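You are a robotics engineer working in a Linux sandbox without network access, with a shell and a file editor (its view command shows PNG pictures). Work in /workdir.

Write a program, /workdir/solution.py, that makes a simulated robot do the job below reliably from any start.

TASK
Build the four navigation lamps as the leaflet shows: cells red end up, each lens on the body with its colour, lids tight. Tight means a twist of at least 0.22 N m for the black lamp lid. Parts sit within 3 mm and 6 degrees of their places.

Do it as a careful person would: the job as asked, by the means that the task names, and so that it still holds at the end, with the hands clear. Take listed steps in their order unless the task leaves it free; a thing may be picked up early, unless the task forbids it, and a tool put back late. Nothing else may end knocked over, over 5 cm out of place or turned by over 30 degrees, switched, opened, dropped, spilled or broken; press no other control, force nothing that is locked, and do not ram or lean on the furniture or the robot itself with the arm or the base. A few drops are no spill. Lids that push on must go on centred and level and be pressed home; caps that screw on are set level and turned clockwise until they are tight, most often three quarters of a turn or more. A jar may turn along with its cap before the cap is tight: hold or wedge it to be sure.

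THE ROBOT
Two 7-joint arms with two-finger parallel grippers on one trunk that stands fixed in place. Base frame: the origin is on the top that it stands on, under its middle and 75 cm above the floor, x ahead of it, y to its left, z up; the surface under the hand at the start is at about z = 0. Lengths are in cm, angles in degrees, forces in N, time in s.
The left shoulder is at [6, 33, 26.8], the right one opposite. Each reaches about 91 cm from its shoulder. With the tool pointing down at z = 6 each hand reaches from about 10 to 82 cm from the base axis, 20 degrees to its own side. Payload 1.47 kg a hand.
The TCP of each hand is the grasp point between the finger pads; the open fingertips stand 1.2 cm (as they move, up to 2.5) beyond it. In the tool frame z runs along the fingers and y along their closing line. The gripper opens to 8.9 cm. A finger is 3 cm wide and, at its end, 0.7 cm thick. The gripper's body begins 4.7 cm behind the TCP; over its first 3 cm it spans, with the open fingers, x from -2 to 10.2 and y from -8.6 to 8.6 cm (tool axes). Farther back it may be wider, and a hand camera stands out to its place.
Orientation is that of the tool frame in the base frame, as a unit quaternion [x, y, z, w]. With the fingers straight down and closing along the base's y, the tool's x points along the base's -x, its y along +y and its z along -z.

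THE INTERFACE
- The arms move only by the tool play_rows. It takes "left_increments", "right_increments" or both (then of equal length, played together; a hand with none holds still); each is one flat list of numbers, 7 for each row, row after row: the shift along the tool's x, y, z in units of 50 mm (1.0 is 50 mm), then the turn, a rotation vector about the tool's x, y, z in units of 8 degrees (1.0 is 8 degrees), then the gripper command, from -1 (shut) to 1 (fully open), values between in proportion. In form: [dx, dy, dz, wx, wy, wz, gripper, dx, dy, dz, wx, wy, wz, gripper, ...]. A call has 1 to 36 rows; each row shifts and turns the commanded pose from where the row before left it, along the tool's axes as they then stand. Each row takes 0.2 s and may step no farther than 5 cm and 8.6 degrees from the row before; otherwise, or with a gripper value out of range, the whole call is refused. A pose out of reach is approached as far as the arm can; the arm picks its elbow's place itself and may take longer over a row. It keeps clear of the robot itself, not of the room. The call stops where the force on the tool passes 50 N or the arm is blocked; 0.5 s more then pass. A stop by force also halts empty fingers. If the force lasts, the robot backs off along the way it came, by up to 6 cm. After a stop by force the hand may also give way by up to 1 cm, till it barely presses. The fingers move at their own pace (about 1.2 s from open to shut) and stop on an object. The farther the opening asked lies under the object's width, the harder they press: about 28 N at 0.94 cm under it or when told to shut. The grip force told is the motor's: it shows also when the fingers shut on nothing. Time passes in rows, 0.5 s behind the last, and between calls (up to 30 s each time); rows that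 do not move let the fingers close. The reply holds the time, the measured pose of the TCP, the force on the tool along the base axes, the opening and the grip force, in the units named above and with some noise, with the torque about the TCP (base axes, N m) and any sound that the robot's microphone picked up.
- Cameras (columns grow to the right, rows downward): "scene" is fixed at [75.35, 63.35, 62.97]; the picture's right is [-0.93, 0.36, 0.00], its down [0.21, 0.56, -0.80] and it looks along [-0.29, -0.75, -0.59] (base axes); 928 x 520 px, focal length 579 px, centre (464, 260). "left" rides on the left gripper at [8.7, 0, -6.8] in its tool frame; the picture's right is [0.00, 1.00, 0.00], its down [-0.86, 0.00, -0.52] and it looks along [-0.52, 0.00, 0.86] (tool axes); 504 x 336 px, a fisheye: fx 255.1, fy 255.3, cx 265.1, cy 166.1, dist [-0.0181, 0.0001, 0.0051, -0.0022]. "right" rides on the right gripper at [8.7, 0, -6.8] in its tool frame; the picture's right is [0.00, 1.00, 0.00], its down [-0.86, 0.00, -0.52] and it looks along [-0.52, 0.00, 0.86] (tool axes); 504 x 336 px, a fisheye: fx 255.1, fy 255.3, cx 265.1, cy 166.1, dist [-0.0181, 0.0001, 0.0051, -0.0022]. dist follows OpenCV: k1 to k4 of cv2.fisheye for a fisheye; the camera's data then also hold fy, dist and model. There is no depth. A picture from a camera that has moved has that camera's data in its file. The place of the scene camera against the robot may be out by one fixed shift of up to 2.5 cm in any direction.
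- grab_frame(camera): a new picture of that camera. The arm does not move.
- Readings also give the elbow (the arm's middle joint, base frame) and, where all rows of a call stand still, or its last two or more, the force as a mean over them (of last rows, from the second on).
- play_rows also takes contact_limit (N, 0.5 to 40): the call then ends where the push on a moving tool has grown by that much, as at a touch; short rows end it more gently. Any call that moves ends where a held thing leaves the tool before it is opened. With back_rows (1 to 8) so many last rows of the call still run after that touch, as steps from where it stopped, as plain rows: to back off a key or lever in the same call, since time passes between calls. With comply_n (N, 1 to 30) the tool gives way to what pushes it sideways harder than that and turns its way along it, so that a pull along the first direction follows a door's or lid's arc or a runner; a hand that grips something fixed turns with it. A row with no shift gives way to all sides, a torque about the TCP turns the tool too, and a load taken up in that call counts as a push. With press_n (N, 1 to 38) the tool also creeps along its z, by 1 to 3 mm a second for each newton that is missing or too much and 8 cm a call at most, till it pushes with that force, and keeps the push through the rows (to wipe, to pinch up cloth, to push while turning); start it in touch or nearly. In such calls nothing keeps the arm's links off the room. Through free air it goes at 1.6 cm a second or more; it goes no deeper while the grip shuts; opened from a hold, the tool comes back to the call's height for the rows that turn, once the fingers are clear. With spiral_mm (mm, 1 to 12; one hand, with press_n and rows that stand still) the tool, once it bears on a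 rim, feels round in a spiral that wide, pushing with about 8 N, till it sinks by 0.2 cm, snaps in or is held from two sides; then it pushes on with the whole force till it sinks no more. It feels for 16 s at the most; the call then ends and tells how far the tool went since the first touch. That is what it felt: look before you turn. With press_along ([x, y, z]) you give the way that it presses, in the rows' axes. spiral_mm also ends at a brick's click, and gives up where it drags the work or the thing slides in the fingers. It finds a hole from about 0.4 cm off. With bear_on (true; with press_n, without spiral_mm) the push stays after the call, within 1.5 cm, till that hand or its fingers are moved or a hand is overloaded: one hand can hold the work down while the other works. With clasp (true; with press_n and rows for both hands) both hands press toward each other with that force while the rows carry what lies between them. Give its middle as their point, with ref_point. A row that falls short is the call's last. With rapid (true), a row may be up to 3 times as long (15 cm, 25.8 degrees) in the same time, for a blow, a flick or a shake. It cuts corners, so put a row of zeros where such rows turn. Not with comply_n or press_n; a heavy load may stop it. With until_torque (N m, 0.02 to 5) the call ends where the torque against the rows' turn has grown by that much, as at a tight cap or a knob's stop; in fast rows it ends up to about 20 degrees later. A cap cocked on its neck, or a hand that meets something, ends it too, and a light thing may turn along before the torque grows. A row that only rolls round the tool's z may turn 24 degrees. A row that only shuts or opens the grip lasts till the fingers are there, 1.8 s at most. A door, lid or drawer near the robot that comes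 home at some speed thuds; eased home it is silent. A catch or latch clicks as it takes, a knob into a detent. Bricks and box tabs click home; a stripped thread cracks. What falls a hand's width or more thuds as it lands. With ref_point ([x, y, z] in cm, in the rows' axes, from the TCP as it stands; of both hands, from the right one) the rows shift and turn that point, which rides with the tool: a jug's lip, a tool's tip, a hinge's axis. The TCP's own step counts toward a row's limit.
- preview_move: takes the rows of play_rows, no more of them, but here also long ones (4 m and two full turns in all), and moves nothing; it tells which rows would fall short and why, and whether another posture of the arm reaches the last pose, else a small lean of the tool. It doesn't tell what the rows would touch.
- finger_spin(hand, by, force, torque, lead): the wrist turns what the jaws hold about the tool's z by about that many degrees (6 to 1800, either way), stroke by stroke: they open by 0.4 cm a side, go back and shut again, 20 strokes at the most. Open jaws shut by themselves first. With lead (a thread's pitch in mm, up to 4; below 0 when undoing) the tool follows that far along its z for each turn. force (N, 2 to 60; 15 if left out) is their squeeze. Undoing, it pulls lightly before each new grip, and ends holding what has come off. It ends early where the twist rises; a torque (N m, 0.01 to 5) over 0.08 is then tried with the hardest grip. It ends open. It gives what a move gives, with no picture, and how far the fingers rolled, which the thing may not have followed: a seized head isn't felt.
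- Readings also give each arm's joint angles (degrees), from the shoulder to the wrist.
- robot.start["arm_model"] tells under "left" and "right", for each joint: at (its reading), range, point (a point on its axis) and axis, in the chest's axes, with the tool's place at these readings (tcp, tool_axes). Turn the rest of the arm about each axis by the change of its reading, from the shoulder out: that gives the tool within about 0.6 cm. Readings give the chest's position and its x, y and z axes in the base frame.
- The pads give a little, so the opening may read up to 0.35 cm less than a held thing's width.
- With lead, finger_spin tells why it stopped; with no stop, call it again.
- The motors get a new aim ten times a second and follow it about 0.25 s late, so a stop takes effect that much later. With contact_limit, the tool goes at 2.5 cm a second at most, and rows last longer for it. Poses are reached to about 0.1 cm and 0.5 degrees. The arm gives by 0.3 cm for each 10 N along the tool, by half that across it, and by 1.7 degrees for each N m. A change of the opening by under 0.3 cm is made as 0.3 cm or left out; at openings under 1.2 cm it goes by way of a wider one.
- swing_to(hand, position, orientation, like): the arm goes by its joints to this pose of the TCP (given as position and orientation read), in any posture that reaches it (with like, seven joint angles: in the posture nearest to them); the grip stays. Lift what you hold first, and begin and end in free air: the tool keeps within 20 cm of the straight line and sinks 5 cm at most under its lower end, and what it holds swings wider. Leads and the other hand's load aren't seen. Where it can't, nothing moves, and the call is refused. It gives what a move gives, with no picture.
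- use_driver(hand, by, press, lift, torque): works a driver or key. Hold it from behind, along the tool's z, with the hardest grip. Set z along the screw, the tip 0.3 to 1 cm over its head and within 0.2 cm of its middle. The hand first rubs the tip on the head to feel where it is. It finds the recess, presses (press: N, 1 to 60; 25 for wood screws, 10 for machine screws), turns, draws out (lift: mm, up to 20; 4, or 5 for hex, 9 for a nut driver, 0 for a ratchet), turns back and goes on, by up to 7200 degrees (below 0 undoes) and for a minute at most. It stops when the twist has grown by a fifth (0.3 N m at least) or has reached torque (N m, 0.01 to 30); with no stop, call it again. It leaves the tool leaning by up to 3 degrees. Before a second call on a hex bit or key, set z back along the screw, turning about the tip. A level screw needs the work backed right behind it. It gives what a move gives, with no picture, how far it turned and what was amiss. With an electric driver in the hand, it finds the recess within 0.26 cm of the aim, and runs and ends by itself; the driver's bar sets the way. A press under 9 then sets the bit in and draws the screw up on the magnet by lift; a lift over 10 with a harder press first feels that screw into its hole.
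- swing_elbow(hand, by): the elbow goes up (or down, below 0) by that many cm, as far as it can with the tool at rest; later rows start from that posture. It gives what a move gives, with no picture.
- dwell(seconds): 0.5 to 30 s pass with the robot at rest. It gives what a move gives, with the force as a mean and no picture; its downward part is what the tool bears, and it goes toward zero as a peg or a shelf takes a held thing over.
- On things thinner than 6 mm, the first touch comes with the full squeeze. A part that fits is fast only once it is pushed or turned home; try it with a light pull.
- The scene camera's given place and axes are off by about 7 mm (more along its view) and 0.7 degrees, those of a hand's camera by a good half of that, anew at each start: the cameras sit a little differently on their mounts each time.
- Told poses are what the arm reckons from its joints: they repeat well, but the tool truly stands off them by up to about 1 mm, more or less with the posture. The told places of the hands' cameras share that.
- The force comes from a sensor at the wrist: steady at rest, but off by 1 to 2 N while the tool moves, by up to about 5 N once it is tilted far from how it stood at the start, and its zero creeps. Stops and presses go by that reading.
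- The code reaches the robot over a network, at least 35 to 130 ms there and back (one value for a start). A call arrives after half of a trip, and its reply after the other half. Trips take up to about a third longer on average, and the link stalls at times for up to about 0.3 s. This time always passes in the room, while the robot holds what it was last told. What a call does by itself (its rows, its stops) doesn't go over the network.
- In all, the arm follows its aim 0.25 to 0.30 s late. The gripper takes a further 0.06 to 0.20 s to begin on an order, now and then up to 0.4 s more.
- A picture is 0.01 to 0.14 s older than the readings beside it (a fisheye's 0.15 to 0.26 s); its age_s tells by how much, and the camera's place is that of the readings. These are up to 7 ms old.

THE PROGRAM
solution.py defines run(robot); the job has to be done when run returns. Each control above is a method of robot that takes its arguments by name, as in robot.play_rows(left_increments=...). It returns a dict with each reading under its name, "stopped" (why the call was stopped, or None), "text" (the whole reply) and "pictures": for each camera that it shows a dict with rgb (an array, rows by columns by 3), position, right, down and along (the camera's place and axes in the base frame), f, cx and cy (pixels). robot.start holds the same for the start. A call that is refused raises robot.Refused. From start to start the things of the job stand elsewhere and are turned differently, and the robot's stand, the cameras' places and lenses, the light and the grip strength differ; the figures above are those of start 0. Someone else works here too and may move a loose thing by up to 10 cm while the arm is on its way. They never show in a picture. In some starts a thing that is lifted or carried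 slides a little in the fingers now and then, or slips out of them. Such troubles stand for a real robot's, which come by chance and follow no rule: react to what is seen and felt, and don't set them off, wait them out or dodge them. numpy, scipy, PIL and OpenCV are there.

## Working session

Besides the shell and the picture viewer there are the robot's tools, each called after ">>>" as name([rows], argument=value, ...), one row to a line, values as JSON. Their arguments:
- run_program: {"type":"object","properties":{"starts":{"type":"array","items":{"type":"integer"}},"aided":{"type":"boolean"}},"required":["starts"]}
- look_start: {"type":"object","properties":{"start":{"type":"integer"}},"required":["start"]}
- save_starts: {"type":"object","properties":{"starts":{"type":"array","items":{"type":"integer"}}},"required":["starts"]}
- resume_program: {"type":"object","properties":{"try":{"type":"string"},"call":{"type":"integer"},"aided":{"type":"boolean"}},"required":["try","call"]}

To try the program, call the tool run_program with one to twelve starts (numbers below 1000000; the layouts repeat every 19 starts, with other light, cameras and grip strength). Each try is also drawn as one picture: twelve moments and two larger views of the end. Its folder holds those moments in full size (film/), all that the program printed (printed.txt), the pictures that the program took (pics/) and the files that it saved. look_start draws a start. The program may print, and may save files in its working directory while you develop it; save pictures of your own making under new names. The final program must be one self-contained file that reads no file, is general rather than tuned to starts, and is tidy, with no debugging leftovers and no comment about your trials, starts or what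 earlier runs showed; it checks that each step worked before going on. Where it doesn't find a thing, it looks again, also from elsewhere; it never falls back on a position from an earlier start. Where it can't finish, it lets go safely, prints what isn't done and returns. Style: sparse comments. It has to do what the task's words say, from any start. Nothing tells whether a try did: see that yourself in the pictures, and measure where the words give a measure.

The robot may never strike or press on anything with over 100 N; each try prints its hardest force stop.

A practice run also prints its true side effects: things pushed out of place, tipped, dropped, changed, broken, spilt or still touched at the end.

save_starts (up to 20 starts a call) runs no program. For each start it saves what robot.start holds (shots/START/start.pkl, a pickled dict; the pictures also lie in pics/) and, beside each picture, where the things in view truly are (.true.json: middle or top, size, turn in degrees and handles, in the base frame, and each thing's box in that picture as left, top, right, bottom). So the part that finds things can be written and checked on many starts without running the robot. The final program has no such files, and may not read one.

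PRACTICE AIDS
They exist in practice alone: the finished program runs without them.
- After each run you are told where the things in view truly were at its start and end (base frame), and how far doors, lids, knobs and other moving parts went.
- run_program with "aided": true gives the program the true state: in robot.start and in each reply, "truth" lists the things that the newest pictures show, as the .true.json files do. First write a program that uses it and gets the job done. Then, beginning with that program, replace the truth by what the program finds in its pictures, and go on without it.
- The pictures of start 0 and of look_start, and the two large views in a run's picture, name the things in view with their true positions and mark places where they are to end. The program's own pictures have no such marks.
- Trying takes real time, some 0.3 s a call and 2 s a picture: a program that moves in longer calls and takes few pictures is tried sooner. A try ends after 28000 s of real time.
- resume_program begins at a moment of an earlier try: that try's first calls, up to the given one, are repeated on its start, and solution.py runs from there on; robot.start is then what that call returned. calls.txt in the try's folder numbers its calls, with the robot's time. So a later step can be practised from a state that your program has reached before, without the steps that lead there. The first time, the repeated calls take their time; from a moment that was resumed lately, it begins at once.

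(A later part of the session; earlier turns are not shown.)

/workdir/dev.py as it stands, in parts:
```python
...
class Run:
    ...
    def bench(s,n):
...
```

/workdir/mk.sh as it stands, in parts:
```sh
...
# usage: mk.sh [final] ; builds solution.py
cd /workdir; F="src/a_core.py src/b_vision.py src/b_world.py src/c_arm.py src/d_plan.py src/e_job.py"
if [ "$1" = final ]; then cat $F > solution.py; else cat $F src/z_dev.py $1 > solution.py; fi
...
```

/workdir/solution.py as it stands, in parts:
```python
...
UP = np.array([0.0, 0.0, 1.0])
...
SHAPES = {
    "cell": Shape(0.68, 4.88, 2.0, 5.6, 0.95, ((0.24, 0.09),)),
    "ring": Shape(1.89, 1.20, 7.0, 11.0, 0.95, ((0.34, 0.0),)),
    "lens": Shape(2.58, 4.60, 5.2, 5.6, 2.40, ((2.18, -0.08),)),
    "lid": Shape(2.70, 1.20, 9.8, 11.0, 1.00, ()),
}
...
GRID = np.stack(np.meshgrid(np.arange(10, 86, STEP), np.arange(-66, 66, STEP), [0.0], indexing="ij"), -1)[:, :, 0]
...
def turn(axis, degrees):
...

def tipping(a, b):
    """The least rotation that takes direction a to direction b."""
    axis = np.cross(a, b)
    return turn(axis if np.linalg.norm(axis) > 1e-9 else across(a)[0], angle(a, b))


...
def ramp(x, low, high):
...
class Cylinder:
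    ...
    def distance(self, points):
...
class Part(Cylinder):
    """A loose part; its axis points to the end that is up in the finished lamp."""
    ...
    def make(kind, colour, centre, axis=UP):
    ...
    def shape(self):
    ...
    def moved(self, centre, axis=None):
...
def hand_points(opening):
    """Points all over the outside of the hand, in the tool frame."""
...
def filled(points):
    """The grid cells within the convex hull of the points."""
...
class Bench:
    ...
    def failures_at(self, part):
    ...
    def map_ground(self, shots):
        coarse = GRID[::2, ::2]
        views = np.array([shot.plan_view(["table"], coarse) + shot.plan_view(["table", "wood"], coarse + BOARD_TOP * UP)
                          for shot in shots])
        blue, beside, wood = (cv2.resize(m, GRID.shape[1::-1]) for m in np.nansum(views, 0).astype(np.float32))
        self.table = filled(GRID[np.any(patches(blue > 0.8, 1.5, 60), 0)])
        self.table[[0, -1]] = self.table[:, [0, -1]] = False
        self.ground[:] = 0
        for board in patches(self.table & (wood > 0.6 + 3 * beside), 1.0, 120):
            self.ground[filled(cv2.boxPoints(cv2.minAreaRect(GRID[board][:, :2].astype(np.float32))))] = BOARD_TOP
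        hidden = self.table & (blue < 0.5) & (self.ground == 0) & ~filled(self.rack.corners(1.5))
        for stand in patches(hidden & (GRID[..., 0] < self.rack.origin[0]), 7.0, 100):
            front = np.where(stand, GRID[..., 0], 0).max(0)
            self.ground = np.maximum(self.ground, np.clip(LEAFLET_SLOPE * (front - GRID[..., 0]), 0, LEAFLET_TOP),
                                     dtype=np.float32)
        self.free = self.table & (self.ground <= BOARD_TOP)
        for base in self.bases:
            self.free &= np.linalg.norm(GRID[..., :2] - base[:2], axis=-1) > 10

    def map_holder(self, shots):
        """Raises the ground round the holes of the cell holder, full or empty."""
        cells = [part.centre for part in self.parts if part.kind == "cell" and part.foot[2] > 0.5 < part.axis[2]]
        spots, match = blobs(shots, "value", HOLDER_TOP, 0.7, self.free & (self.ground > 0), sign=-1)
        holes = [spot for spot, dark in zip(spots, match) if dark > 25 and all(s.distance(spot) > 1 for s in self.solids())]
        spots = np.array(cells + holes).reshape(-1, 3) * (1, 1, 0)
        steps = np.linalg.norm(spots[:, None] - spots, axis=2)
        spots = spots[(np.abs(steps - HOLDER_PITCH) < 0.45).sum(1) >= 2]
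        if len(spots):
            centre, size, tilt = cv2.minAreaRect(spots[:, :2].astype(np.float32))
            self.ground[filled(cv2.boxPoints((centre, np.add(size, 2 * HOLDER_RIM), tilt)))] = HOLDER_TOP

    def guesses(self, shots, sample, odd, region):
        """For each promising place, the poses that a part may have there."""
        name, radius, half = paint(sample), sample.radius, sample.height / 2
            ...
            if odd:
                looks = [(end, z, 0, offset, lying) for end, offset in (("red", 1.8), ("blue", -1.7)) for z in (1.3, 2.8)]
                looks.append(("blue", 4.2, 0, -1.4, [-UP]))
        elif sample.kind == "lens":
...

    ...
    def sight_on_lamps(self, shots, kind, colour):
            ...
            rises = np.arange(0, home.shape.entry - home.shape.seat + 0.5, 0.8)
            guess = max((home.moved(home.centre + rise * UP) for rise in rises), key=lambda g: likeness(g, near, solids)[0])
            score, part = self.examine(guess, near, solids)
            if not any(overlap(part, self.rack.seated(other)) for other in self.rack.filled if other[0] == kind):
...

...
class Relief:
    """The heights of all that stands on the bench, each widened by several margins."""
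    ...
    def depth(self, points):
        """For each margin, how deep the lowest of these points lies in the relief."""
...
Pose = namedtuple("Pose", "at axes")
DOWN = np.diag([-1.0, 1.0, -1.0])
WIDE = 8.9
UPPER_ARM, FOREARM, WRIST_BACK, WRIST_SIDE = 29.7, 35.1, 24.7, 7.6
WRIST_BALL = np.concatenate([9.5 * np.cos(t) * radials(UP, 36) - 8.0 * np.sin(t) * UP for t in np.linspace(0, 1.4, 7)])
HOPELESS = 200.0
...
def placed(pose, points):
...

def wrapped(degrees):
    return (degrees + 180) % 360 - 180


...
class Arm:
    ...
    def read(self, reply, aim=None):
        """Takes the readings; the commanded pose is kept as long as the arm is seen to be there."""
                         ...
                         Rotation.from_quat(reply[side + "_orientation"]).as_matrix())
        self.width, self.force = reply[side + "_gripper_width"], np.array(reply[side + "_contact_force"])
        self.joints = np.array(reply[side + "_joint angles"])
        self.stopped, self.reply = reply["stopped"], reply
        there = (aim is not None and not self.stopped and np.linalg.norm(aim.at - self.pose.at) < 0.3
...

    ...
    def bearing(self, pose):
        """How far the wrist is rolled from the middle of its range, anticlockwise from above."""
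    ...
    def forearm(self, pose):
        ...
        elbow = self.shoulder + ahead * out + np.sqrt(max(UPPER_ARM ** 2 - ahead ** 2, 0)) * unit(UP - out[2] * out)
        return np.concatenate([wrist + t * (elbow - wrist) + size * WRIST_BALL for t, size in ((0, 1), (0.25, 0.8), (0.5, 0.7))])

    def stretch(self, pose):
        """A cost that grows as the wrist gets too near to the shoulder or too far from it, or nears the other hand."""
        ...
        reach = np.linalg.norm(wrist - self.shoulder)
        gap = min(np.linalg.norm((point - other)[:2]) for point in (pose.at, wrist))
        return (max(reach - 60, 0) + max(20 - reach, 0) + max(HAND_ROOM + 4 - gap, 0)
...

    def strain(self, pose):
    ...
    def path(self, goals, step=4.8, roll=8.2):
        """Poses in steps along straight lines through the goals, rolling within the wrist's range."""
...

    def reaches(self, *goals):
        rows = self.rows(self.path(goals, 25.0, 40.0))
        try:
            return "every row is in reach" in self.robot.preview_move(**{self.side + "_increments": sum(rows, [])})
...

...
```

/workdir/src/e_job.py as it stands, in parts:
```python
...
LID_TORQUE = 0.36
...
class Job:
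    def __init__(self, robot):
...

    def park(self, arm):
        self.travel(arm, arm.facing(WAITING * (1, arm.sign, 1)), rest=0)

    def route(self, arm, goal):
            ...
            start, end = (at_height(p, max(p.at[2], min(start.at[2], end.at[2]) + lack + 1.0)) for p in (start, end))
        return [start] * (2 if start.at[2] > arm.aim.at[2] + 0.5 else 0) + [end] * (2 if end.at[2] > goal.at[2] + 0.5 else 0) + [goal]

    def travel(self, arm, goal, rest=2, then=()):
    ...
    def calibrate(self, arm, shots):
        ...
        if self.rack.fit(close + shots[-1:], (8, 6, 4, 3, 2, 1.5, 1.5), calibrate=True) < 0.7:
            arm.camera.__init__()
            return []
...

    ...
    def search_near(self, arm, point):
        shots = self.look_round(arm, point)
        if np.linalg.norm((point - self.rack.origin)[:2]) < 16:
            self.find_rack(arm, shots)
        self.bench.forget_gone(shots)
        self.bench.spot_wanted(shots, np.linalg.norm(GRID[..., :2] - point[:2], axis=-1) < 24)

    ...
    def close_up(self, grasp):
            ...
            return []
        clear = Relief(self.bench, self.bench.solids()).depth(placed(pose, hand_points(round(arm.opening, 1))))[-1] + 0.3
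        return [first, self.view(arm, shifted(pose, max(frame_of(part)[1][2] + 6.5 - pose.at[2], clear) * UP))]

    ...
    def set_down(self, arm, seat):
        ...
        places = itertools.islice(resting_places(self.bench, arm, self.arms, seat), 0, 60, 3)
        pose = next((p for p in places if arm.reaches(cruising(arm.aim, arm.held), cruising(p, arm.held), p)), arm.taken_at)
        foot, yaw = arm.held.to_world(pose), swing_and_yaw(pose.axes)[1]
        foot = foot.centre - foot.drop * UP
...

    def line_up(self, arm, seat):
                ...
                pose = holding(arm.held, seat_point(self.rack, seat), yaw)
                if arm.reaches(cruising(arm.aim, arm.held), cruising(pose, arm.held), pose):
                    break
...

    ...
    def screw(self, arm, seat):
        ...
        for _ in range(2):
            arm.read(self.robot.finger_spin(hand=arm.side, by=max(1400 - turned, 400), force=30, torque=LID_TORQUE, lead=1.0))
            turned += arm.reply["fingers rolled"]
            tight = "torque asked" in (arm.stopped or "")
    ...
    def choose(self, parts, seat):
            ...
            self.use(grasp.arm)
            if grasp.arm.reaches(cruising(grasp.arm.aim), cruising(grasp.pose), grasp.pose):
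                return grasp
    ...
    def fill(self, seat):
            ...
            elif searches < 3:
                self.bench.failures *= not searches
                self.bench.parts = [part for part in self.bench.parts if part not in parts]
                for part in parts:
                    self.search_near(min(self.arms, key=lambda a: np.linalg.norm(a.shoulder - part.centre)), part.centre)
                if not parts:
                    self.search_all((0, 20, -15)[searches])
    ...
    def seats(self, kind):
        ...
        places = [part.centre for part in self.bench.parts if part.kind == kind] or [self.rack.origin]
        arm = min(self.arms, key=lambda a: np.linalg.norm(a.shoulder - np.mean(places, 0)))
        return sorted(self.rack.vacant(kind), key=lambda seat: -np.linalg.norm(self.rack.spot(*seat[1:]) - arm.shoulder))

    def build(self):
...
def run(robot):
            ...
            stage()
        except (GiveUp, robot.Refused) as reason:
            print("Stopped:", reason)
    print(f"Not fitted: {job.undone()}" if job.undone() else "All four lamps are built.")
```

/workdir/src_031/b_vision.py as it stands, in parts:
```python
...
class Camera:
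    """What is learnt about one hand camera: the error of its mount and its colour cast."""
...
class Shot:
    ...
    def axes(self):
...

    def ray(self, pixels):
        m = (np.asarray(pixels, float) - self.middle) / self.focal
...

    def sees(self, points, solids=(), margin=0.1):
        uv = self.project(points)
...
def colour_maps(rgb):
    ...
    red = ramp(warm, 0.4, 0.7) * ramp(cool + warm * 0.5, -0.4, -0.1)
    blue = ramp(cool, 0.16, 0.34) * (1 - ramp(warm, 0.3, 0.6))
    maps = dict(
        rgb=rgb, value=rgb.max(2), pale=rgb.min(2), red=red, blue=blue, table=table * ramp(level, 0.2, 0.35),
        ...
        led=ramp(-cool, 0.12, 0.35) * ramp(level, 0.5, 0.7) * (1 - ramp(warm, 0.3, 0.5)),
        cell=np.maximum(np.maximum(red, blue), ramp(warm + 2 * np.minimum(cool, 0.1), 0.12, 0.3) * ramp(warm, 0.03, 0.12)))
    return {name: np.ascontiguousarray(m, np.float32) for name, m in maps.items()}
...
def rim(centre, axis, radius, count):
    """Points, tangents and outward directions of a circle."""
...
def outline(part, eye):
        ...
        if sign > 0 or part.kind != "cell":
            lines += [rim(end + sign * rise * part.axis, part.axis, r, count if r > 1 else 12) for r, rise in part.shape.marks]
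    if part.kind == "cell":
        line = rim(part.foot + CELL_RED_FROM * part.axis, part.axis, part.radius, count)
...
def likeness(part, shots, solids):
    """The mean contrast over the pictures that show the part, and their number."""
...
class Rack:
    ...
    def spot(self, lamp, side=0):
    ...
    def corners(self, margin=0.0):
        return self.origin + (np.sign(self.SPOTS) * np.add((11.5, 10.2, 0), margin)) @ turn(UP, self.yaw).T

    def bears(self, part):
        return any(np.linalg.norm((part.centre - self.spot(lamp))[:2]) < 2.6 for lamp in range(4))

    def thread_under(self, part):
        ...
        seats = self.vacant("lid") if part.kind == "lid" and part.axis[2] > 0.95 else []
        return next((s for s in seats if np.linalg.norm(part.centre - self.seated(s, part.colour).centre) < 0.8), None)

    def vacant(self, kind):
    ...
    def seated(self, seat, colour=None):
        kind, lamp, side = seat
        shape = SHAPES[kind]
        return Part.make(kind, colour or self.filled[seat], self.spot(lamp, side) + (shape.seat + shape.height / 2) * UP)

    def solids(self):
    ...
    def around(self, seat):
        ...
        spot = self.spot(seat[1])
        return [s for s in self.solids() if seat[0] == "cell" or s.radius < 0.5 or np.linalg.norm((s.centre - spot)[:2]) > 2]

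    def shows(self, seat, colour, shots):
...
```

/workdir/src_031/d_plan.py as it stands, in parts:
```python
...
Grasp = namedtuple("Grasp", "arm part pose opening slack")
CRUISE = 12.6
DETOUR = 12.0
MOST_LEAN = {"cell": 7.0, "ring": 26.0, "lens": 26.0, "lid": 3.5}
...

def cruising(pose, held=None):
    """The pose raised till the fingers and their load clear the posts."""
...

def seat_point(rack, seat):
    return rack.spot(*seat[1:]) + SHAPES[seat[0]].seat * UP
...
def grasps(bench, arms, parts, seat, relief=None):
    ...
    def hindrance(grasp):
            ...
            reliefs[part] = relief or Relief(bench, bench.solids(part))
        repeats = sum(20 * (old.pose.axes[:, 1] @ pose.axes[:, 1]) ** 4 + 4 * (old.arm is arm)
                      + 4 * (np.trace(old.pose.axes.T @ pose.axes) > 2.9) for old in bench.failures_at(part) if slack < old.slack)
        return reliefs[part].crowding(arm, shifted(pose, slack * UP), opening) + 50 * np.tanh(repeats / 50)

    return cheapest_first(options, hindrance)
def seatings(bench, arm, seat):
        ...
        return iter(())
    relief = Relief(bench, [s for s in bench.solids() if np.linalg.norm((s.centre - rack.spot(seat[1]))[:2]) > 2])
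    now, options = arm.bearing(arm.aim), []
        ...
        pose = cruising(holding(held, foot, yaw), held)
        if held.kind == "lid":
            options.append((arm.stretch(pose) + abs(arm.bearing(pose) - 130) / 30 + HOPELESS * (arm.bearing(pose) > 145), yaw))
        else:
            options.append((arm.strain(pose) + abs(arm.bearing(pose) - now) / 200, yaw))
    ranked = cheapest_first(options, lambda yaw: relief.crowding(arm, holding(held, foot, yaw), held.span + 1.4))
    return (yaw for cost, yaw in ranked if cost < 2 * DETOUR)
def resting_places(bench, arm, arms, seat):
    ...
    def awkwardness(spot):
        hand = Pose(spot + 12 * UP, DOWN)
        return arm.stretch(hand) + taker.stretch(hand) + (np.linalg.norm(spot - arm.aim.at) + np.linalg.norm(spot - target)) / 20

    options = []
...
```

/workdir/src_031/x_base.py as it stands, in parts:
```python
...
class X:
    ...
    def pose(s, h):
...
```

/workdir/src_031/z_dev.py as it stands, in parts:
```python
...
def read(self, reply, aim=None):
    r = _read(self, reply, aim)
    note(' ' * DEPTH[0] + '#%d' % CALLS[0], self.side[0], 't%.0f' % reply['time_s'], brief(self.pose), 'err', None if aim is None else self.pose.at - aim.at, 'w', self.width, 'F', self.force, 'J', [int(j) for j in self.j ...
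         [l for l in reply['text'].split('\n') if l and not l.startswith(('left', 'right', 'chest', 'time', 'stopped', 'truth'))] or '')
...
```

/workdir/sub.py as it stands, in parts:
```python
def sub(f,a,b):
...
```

```bash
cd /workdir && cp -r src src_033 && python - <<'E'
from sub import sub
import re
s=open('src/b_vision.py').read()
a=s.index('    def ray(self'); b=s.index('    def sees(self')
open('/workdir/ray_snippet.txt','w').write(s[a:b])
open('src/b_vision.py','w').write(s[:a]+s[b:])
sub('b_vision','''    blue = ramp(cool, 0.16, 0.34) * (1 - ramp(warm, 0.3, 0.6))
''','''    pink = ramp(warm + 2 * np.minimum(cool, 0.1), 0.12, 0.3) * ramp(warm, 0.03, 0.12)
    blue = ramp(cool, 0.16, 0.34) * (1 - ramp(warm, 0.3, 0.6))
''')
sub('b_vision','''cell=np.maximum(np.maximum(red, blue), ramp(warm + 2 * np.minimum(cool, 0.1), 0.12, 0.3) * ramp(warm, 0.03, 0.12)))''','''cell=np.maximum(np.maximum(red, pink), blue))''')
sub('b_vision','''            lines += [rim(end + sign * rise * part.axis, part.axis, r, count if r > 1 else 12) for r, rise in part.shape.marks]
''','''            lines += [rim(end + sign * rise * part.axis, part.axis, radius, count if radius > 1 else 12)
                      for radius, rise in part.shape.marks]
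''')
sub('b_vision','''        return self.origin + (np.sign(self.SPOTS) * np.add((11.5, 10.2, 0), margin)) @ turn(UP, self.yaw).T
''','''        return self.origin + (np.sign(self.SPOTS) * np.add((11.5, 10.2, 0), margin)) @ turn(UP, self.yaw).T
''')
sub('b_vision','''        return next((s for s in seats if np.linalg.norm(part.centre - self.seated(s, part.colour).centre) < 0.8), None)
''','''        return next((s for s in seats if np.linalg.norm(part.centre - self.seated(s, part.colour).centre) < 0.8), None)
''')
sub('b_vision','''        shape = SHAPES[kind]
        return Part.make(kind, colour or self.filled[seat], self.spot(lamp, side) + (shape.seat + shape.height / 2) * UP)
''','''        rise = SHAPES[kind].seat + SHAPES[kind].height / 2
        return Part.make(kind, colour or self.filled[seat], self.spot(lamp, side) + rise * UP)
''')
sub('b_vision','''        return [s for s in self.solids() if seat[0] == "cell" or s.radius < 0.5 or np.linalg.norm((s.centre - spot)[:2]) > 2]
''','''        return [solid for solid in self.solids()
                if seat[0] == "cell" or solid.radius < 0.5 or apart(solid.centre, spot) > 2]
''')
sub('a_core','''def tipping(a, b):''','''def apart(a, b):
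    """The distance in plan."""
    return np.linalg.norm(a[..., :2] - b[..., :2], axis=-1)


def tipping(a, b):''')
sub('b_vision','np.linalg.norm((part.centre - self.spot(lamp))[:2]) < 2.6','apart(part.centre, self.spot(lamp)) < 2.6')
sub('b_world','np.linalg.norm(GRID[..., :2] - base[:2], axis=-1) > 10','apart(GRID, base) > 10')
sub('b_world','''        holes = [spot for spot, dark in zip(spots, match) if dark > 25 and all(s.distance(spot) > 1 for s in self.solids())]
''','''        holes = [spot for spot in spots[match > 25] if all(solid.distance(spot) > 1 for solid in self.solids())]
''')
sub('b_world','''                looks = [(end, z, 0, offset, lying) for end, offset in (("red", 1.8), ("blue", -1.7)) for z in (1.3, 2.8)]
''','''                ends = (("red", 1.8), ("blue", -1.7))
                looks = [(end, z, 0, offset, lying) for end, offset in ends for z in (1.3, 2.8)]
''')
sub('b_world','''            guess = max((home.moved(home.centre + rise * UP) for rise in rises), key=lambda g: likeness(g, near, solids)[0])
''','''            poses = [home.moved(home.centre + rise * UP) for rise in rises]
            guess = max(poses, key=lambda g: likeness(g, near, solids)[0])
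''')
sub('c_arm','''        return np.concatenate([wrist + t * (elbow - wrist) + size * WRIST_BALL for t, size in ((0, 1), (0.25, 0.8), (0.5, 0.7))])
''','''        balls = ((0.0, 1.0), (0.25, 0.8), (0.5, 0.7))
        return np.concatenate([wrist + t * (elbow - wrist) + size * WRIST_BALL for t, size in balls])
''')
sub('c_arm','min(np.linalg.norm((point - other)[:2]) for point in (pose.at, wrist))','min(apart(pose.at, other), apart(wrist, other))')
sub('c_arm','''        self.width, self.force = reply[side + "_gripper_width"], np.array(reply[side + "_contact_force"])
        self.joints = np.array(reply[side + "_joint angles"])
''','''        self.width, self.joints = reply[side + "_gripper_width"], np.array(reply[side + "_joint angles"])
''')
sub('z_dev',"'F', self.force,","'F', np.array(reply[self.side + '_contact_force']),")
sub('d_plan','''        repeats = sum(20 * (old.pose.axes[:, 1] @ pose.axes[:, 1]) ** 4 + 4 * (old.arm is arm)
                      + 4 * (np.trace(old.pose.axes.T @ pose.axes) > 2.9) for old in bench.failures_at(part) if slack < old.slack)
''','''        repeats = sum(20 * (old.pose.axes[:, 1] @ pose.axes[:, 1]) ** 4 + 4 * (old.arm is arm)
                      + 4 * (np.trace(old.pose.axes.T @ pose.axes) > 2.9)
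                      for old in bench.failures_at(part) if slack < old.slack)
''')
sub('d_plan','np.linalg.norm((s.centre - rack.spot(seat[1]))[:2]) > 2]','apart(s.centre, rack.spot(seat[1])) > 2]')
sub('d_plan','''        if held.kind == "lid":
            options.append((arm.stretch(pose) + abs(arm.bearing(pose) - 130) / 30 + HOPELESS * (arm.bearing(pose) > 145), yaw))
        else:
            options.append((arm.strain(pose) + abs(arm.bearing(pose) - now) / 200, yaw))
''','''        bearing = arm.bearing(pose)
        if held.kind == "lid":
            options.append((arm.stretch(pose) + abs(bearing - 130) / 30 + HOPELESS * (bearing > 145), yaw))
        else:
            options.append((arm.strain(pose) + abs(bearing - now) / 200, yaw))
''')
sub('d_plan','''        hand = Pose(spot + 12 * UP, DOWN)
        return arm.stretch(hand) + taker.stretch(hand) + (np.linalg.norm(spot - arm.aim.at) + np.linalg.norm(spot - target)) / 20
''','''        hand, way = Pose(spot + 12 * UP, DOWN), np.linalg.norm(spot - arm.aim.at) + np.linalg.norm(spot - target)
        return arm.stretch(hand) + taker.stretch(hand) + way / 20
''')
sub('e_job','''        return [start] * (2 if start.at[2] > arm.aim.at[2] + 0.5 else 0) + [end] * (2 if end.at[2] > goal.at[2] + 0.5 else 0) + [goal]
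''','''        # A corner is named twice, so that the arm doesn't cut it.
        rises, sinks = start.at[2] > arm.aim.at[2] + 0.5, end.at[2] > goal.at[2] + 0.5
        return ([start, start] if rises else []) + ([end, end] if sinks else []) + [goal]
''')
sub('e_job','np.linalg.norm((point - self.rack.origin)[:2]) < 16','apart(point, self.rack.origin) < 16')
sub('e_job','np.linalg.norm(GRID[..., :2] - point[:2], axis=-1) < 24','apart(GRID, point) < 24')
sub('e_job','''        clear = Relief(self.bench, self.bench.solids()).depth(placed(pose, hand_points(round(arm.opening, 1))))[-1] + 0.3
''','''        hand = placed(pose, hand_points(round(arm.opening, 1)))
        clear = Relief(self.bench, self.bench.solids()).depth(hand)[-1] + 0.3
''')
sub('e_job','''        pose = next((p for p in places if arm.reaches(cruising(arm.aim, arm.held), cruising(p, arm.held), p)), arm.taken_at)
''','''        pose = next((place for place in places if arm.reaches_over(place)), arm.taken_at)
''')
sub('e_job','if arm.reaches(cruising(arm.aim, arm.held), cruising(pose, arm.held), pose):','if arm.reaches_over(pose):')
sub('e_job','if grasp.arm.reaches(cruising(grasp.arm.aim), cruising(grasp.pose), grasp.pose):','if grasp.arm.reaches_over(grasp.pose):')
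sub('c_arm','''    def reaches(self, *goals):
        rows = self.rows(self.path(goals, 25.0, 40.0))
''','''    def reaches(self, goal):
        """Whether it can get there by way of the cruising height."""
        rows = self.rows(self.path([cruising(self.aim, self.held), cruising(goal, self.held), goal], 25.0, 40.0))
''')
s=open('src/e_job.py').read().replace('reaches_over','reaches'); open('src/e_job.py','w').write(s)
# cruising belongs with the poses
s=open('src/d_plan.py').read(); a=s.index('def cruising('); b=s.index('def seat_point(')
cr=s[a:b]; open('src/d_plan.py','w').write((s[:a]+s[b:]).replace('CRUISE = 12.6\n',''))
sub('c_arm','def wrapped(degrees):',cr+'def wrapped(degrees):')
sub('c_arm','WIDE = 8.9\n','WIDE, CRUISE = 8.9, 12.6\n')
sub('e_job','''            arm.read(self.robot.finger_spin(hand=arm.side, by=max(1400 - turned, 400), force=30, torque=LID_TORQUE, lead=1.0))
''','''            rest = max(1400 - turned, 400)
            arm.read(self.robot.finger_spin(hand=arm.side, by=rest, force=30, torque=LID_TORQUE, lead=1.0))
''')
sub('e_job','''                self.bench.failures *= not searches
''','''                if not searches:
                    self.bench.failures = []
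''')
sub('e_job','''                    self.search_near(min(self.arms, key=lambda a: np.linalg.norm(a.shoulder - part.centre)), part.centre)
''','''                    self.search_near(self.nearest_arm(part.centre), part.centre)
''')
sub('e_job','''        arm = min(self.arms, key=lambda a: np.linalg.norm(a.shoulder - np.mean(places, 0)))
        return sorted(self.rack.vacant(kind), key=lambda seat: -np.linalg.norm(self.rack.spot(*seat[1:]) - arm.shoulder))
''','''        shoulder = self.nearest_arm(np.mean(places, 0)).shoulder
        return sorted(self.rack.vacant(kind), key=lambda seat: -apart(seat_point(self.rack, seat), shoulder))
''')
sub('e_job','''    def park(self, arm):''','''    def nearest_arm(self, point):
        return min(self.arms, key=lambda arm: apart(arm.shoulder, point))

    def park(self, arm):''')
sub('e_job','arm.camera.__init__()','arm.camera = Camera()')
sub('e_job','''        except (GiveUp, robot.Refused) as reason:
''','''        except Exception as reason:
''')
E
./mk.sh final; awk 'length>120{print FILENAME":"FNR": "length}' src/[a-e]_*.py; grep -n "\.ray(\|on_level" *.py | grep -v solution | cut -d: -f1 | sort -u | tr '\n' ' '; wc solution.py; grep -n "#" solution.py
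```

```text
 1818 10862 88381 solution.py
20:# seat: height of its foot in the lamp; entry: height at which its foot first meets the lamp;
21:# bite: how far below its top the fingertips take it; marks: circles on its top (radius, rise).
206:# ---------------------------------------------------------------- pictures
301:# ---------------------------------------------------------------- outline fitting
532:            # It is as white as the plate: there its hole and LEDs have to stand in for its outline.
557:# ---------------------------------------------------------------- the rack
714:# ---------------------------------------------------------------- the bench
716:# The score at which a sighting is believed, and how much more it takes for a part in an odd pose.
945:# ---------------------------------------------------------------- the arms
953:# Within these angles of the first joint, the shoulder's housing is turned away from the table's things.
956:# Where the left hand waits (the right one opposite), and how far the working hand must stay from there.
958:# A roomy place for the left hand, and the joint angles that either arm has there in its usual posture.
1199:# ---------------------------------------------------------------- planning
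1201:# slack: how far above the pose the fingers may come to rest on something and still be shut.
1377:# ---------------------------------------------------------------- the job
1379:# Viewpoints of the left hand (x, y, z, yaw, pitch); the right hand takes their mirror images.
1383:# How far above its seat a part may be let go: cells and rings slide the rest, lids are screwed down.
1385:# Offsets along the tool's x and y at which a part that bears on a rim is tried again.
1401:    # ---- getting about
1427:        # A corner is named twice, so that the arm doesn't cut it.
1450:    # ---- finding things
1530:    # ---- handling
```

```bash
cd /workdir && cp solution.py solution_034.py && cp -r src src_034
```

```text
(no output)
```

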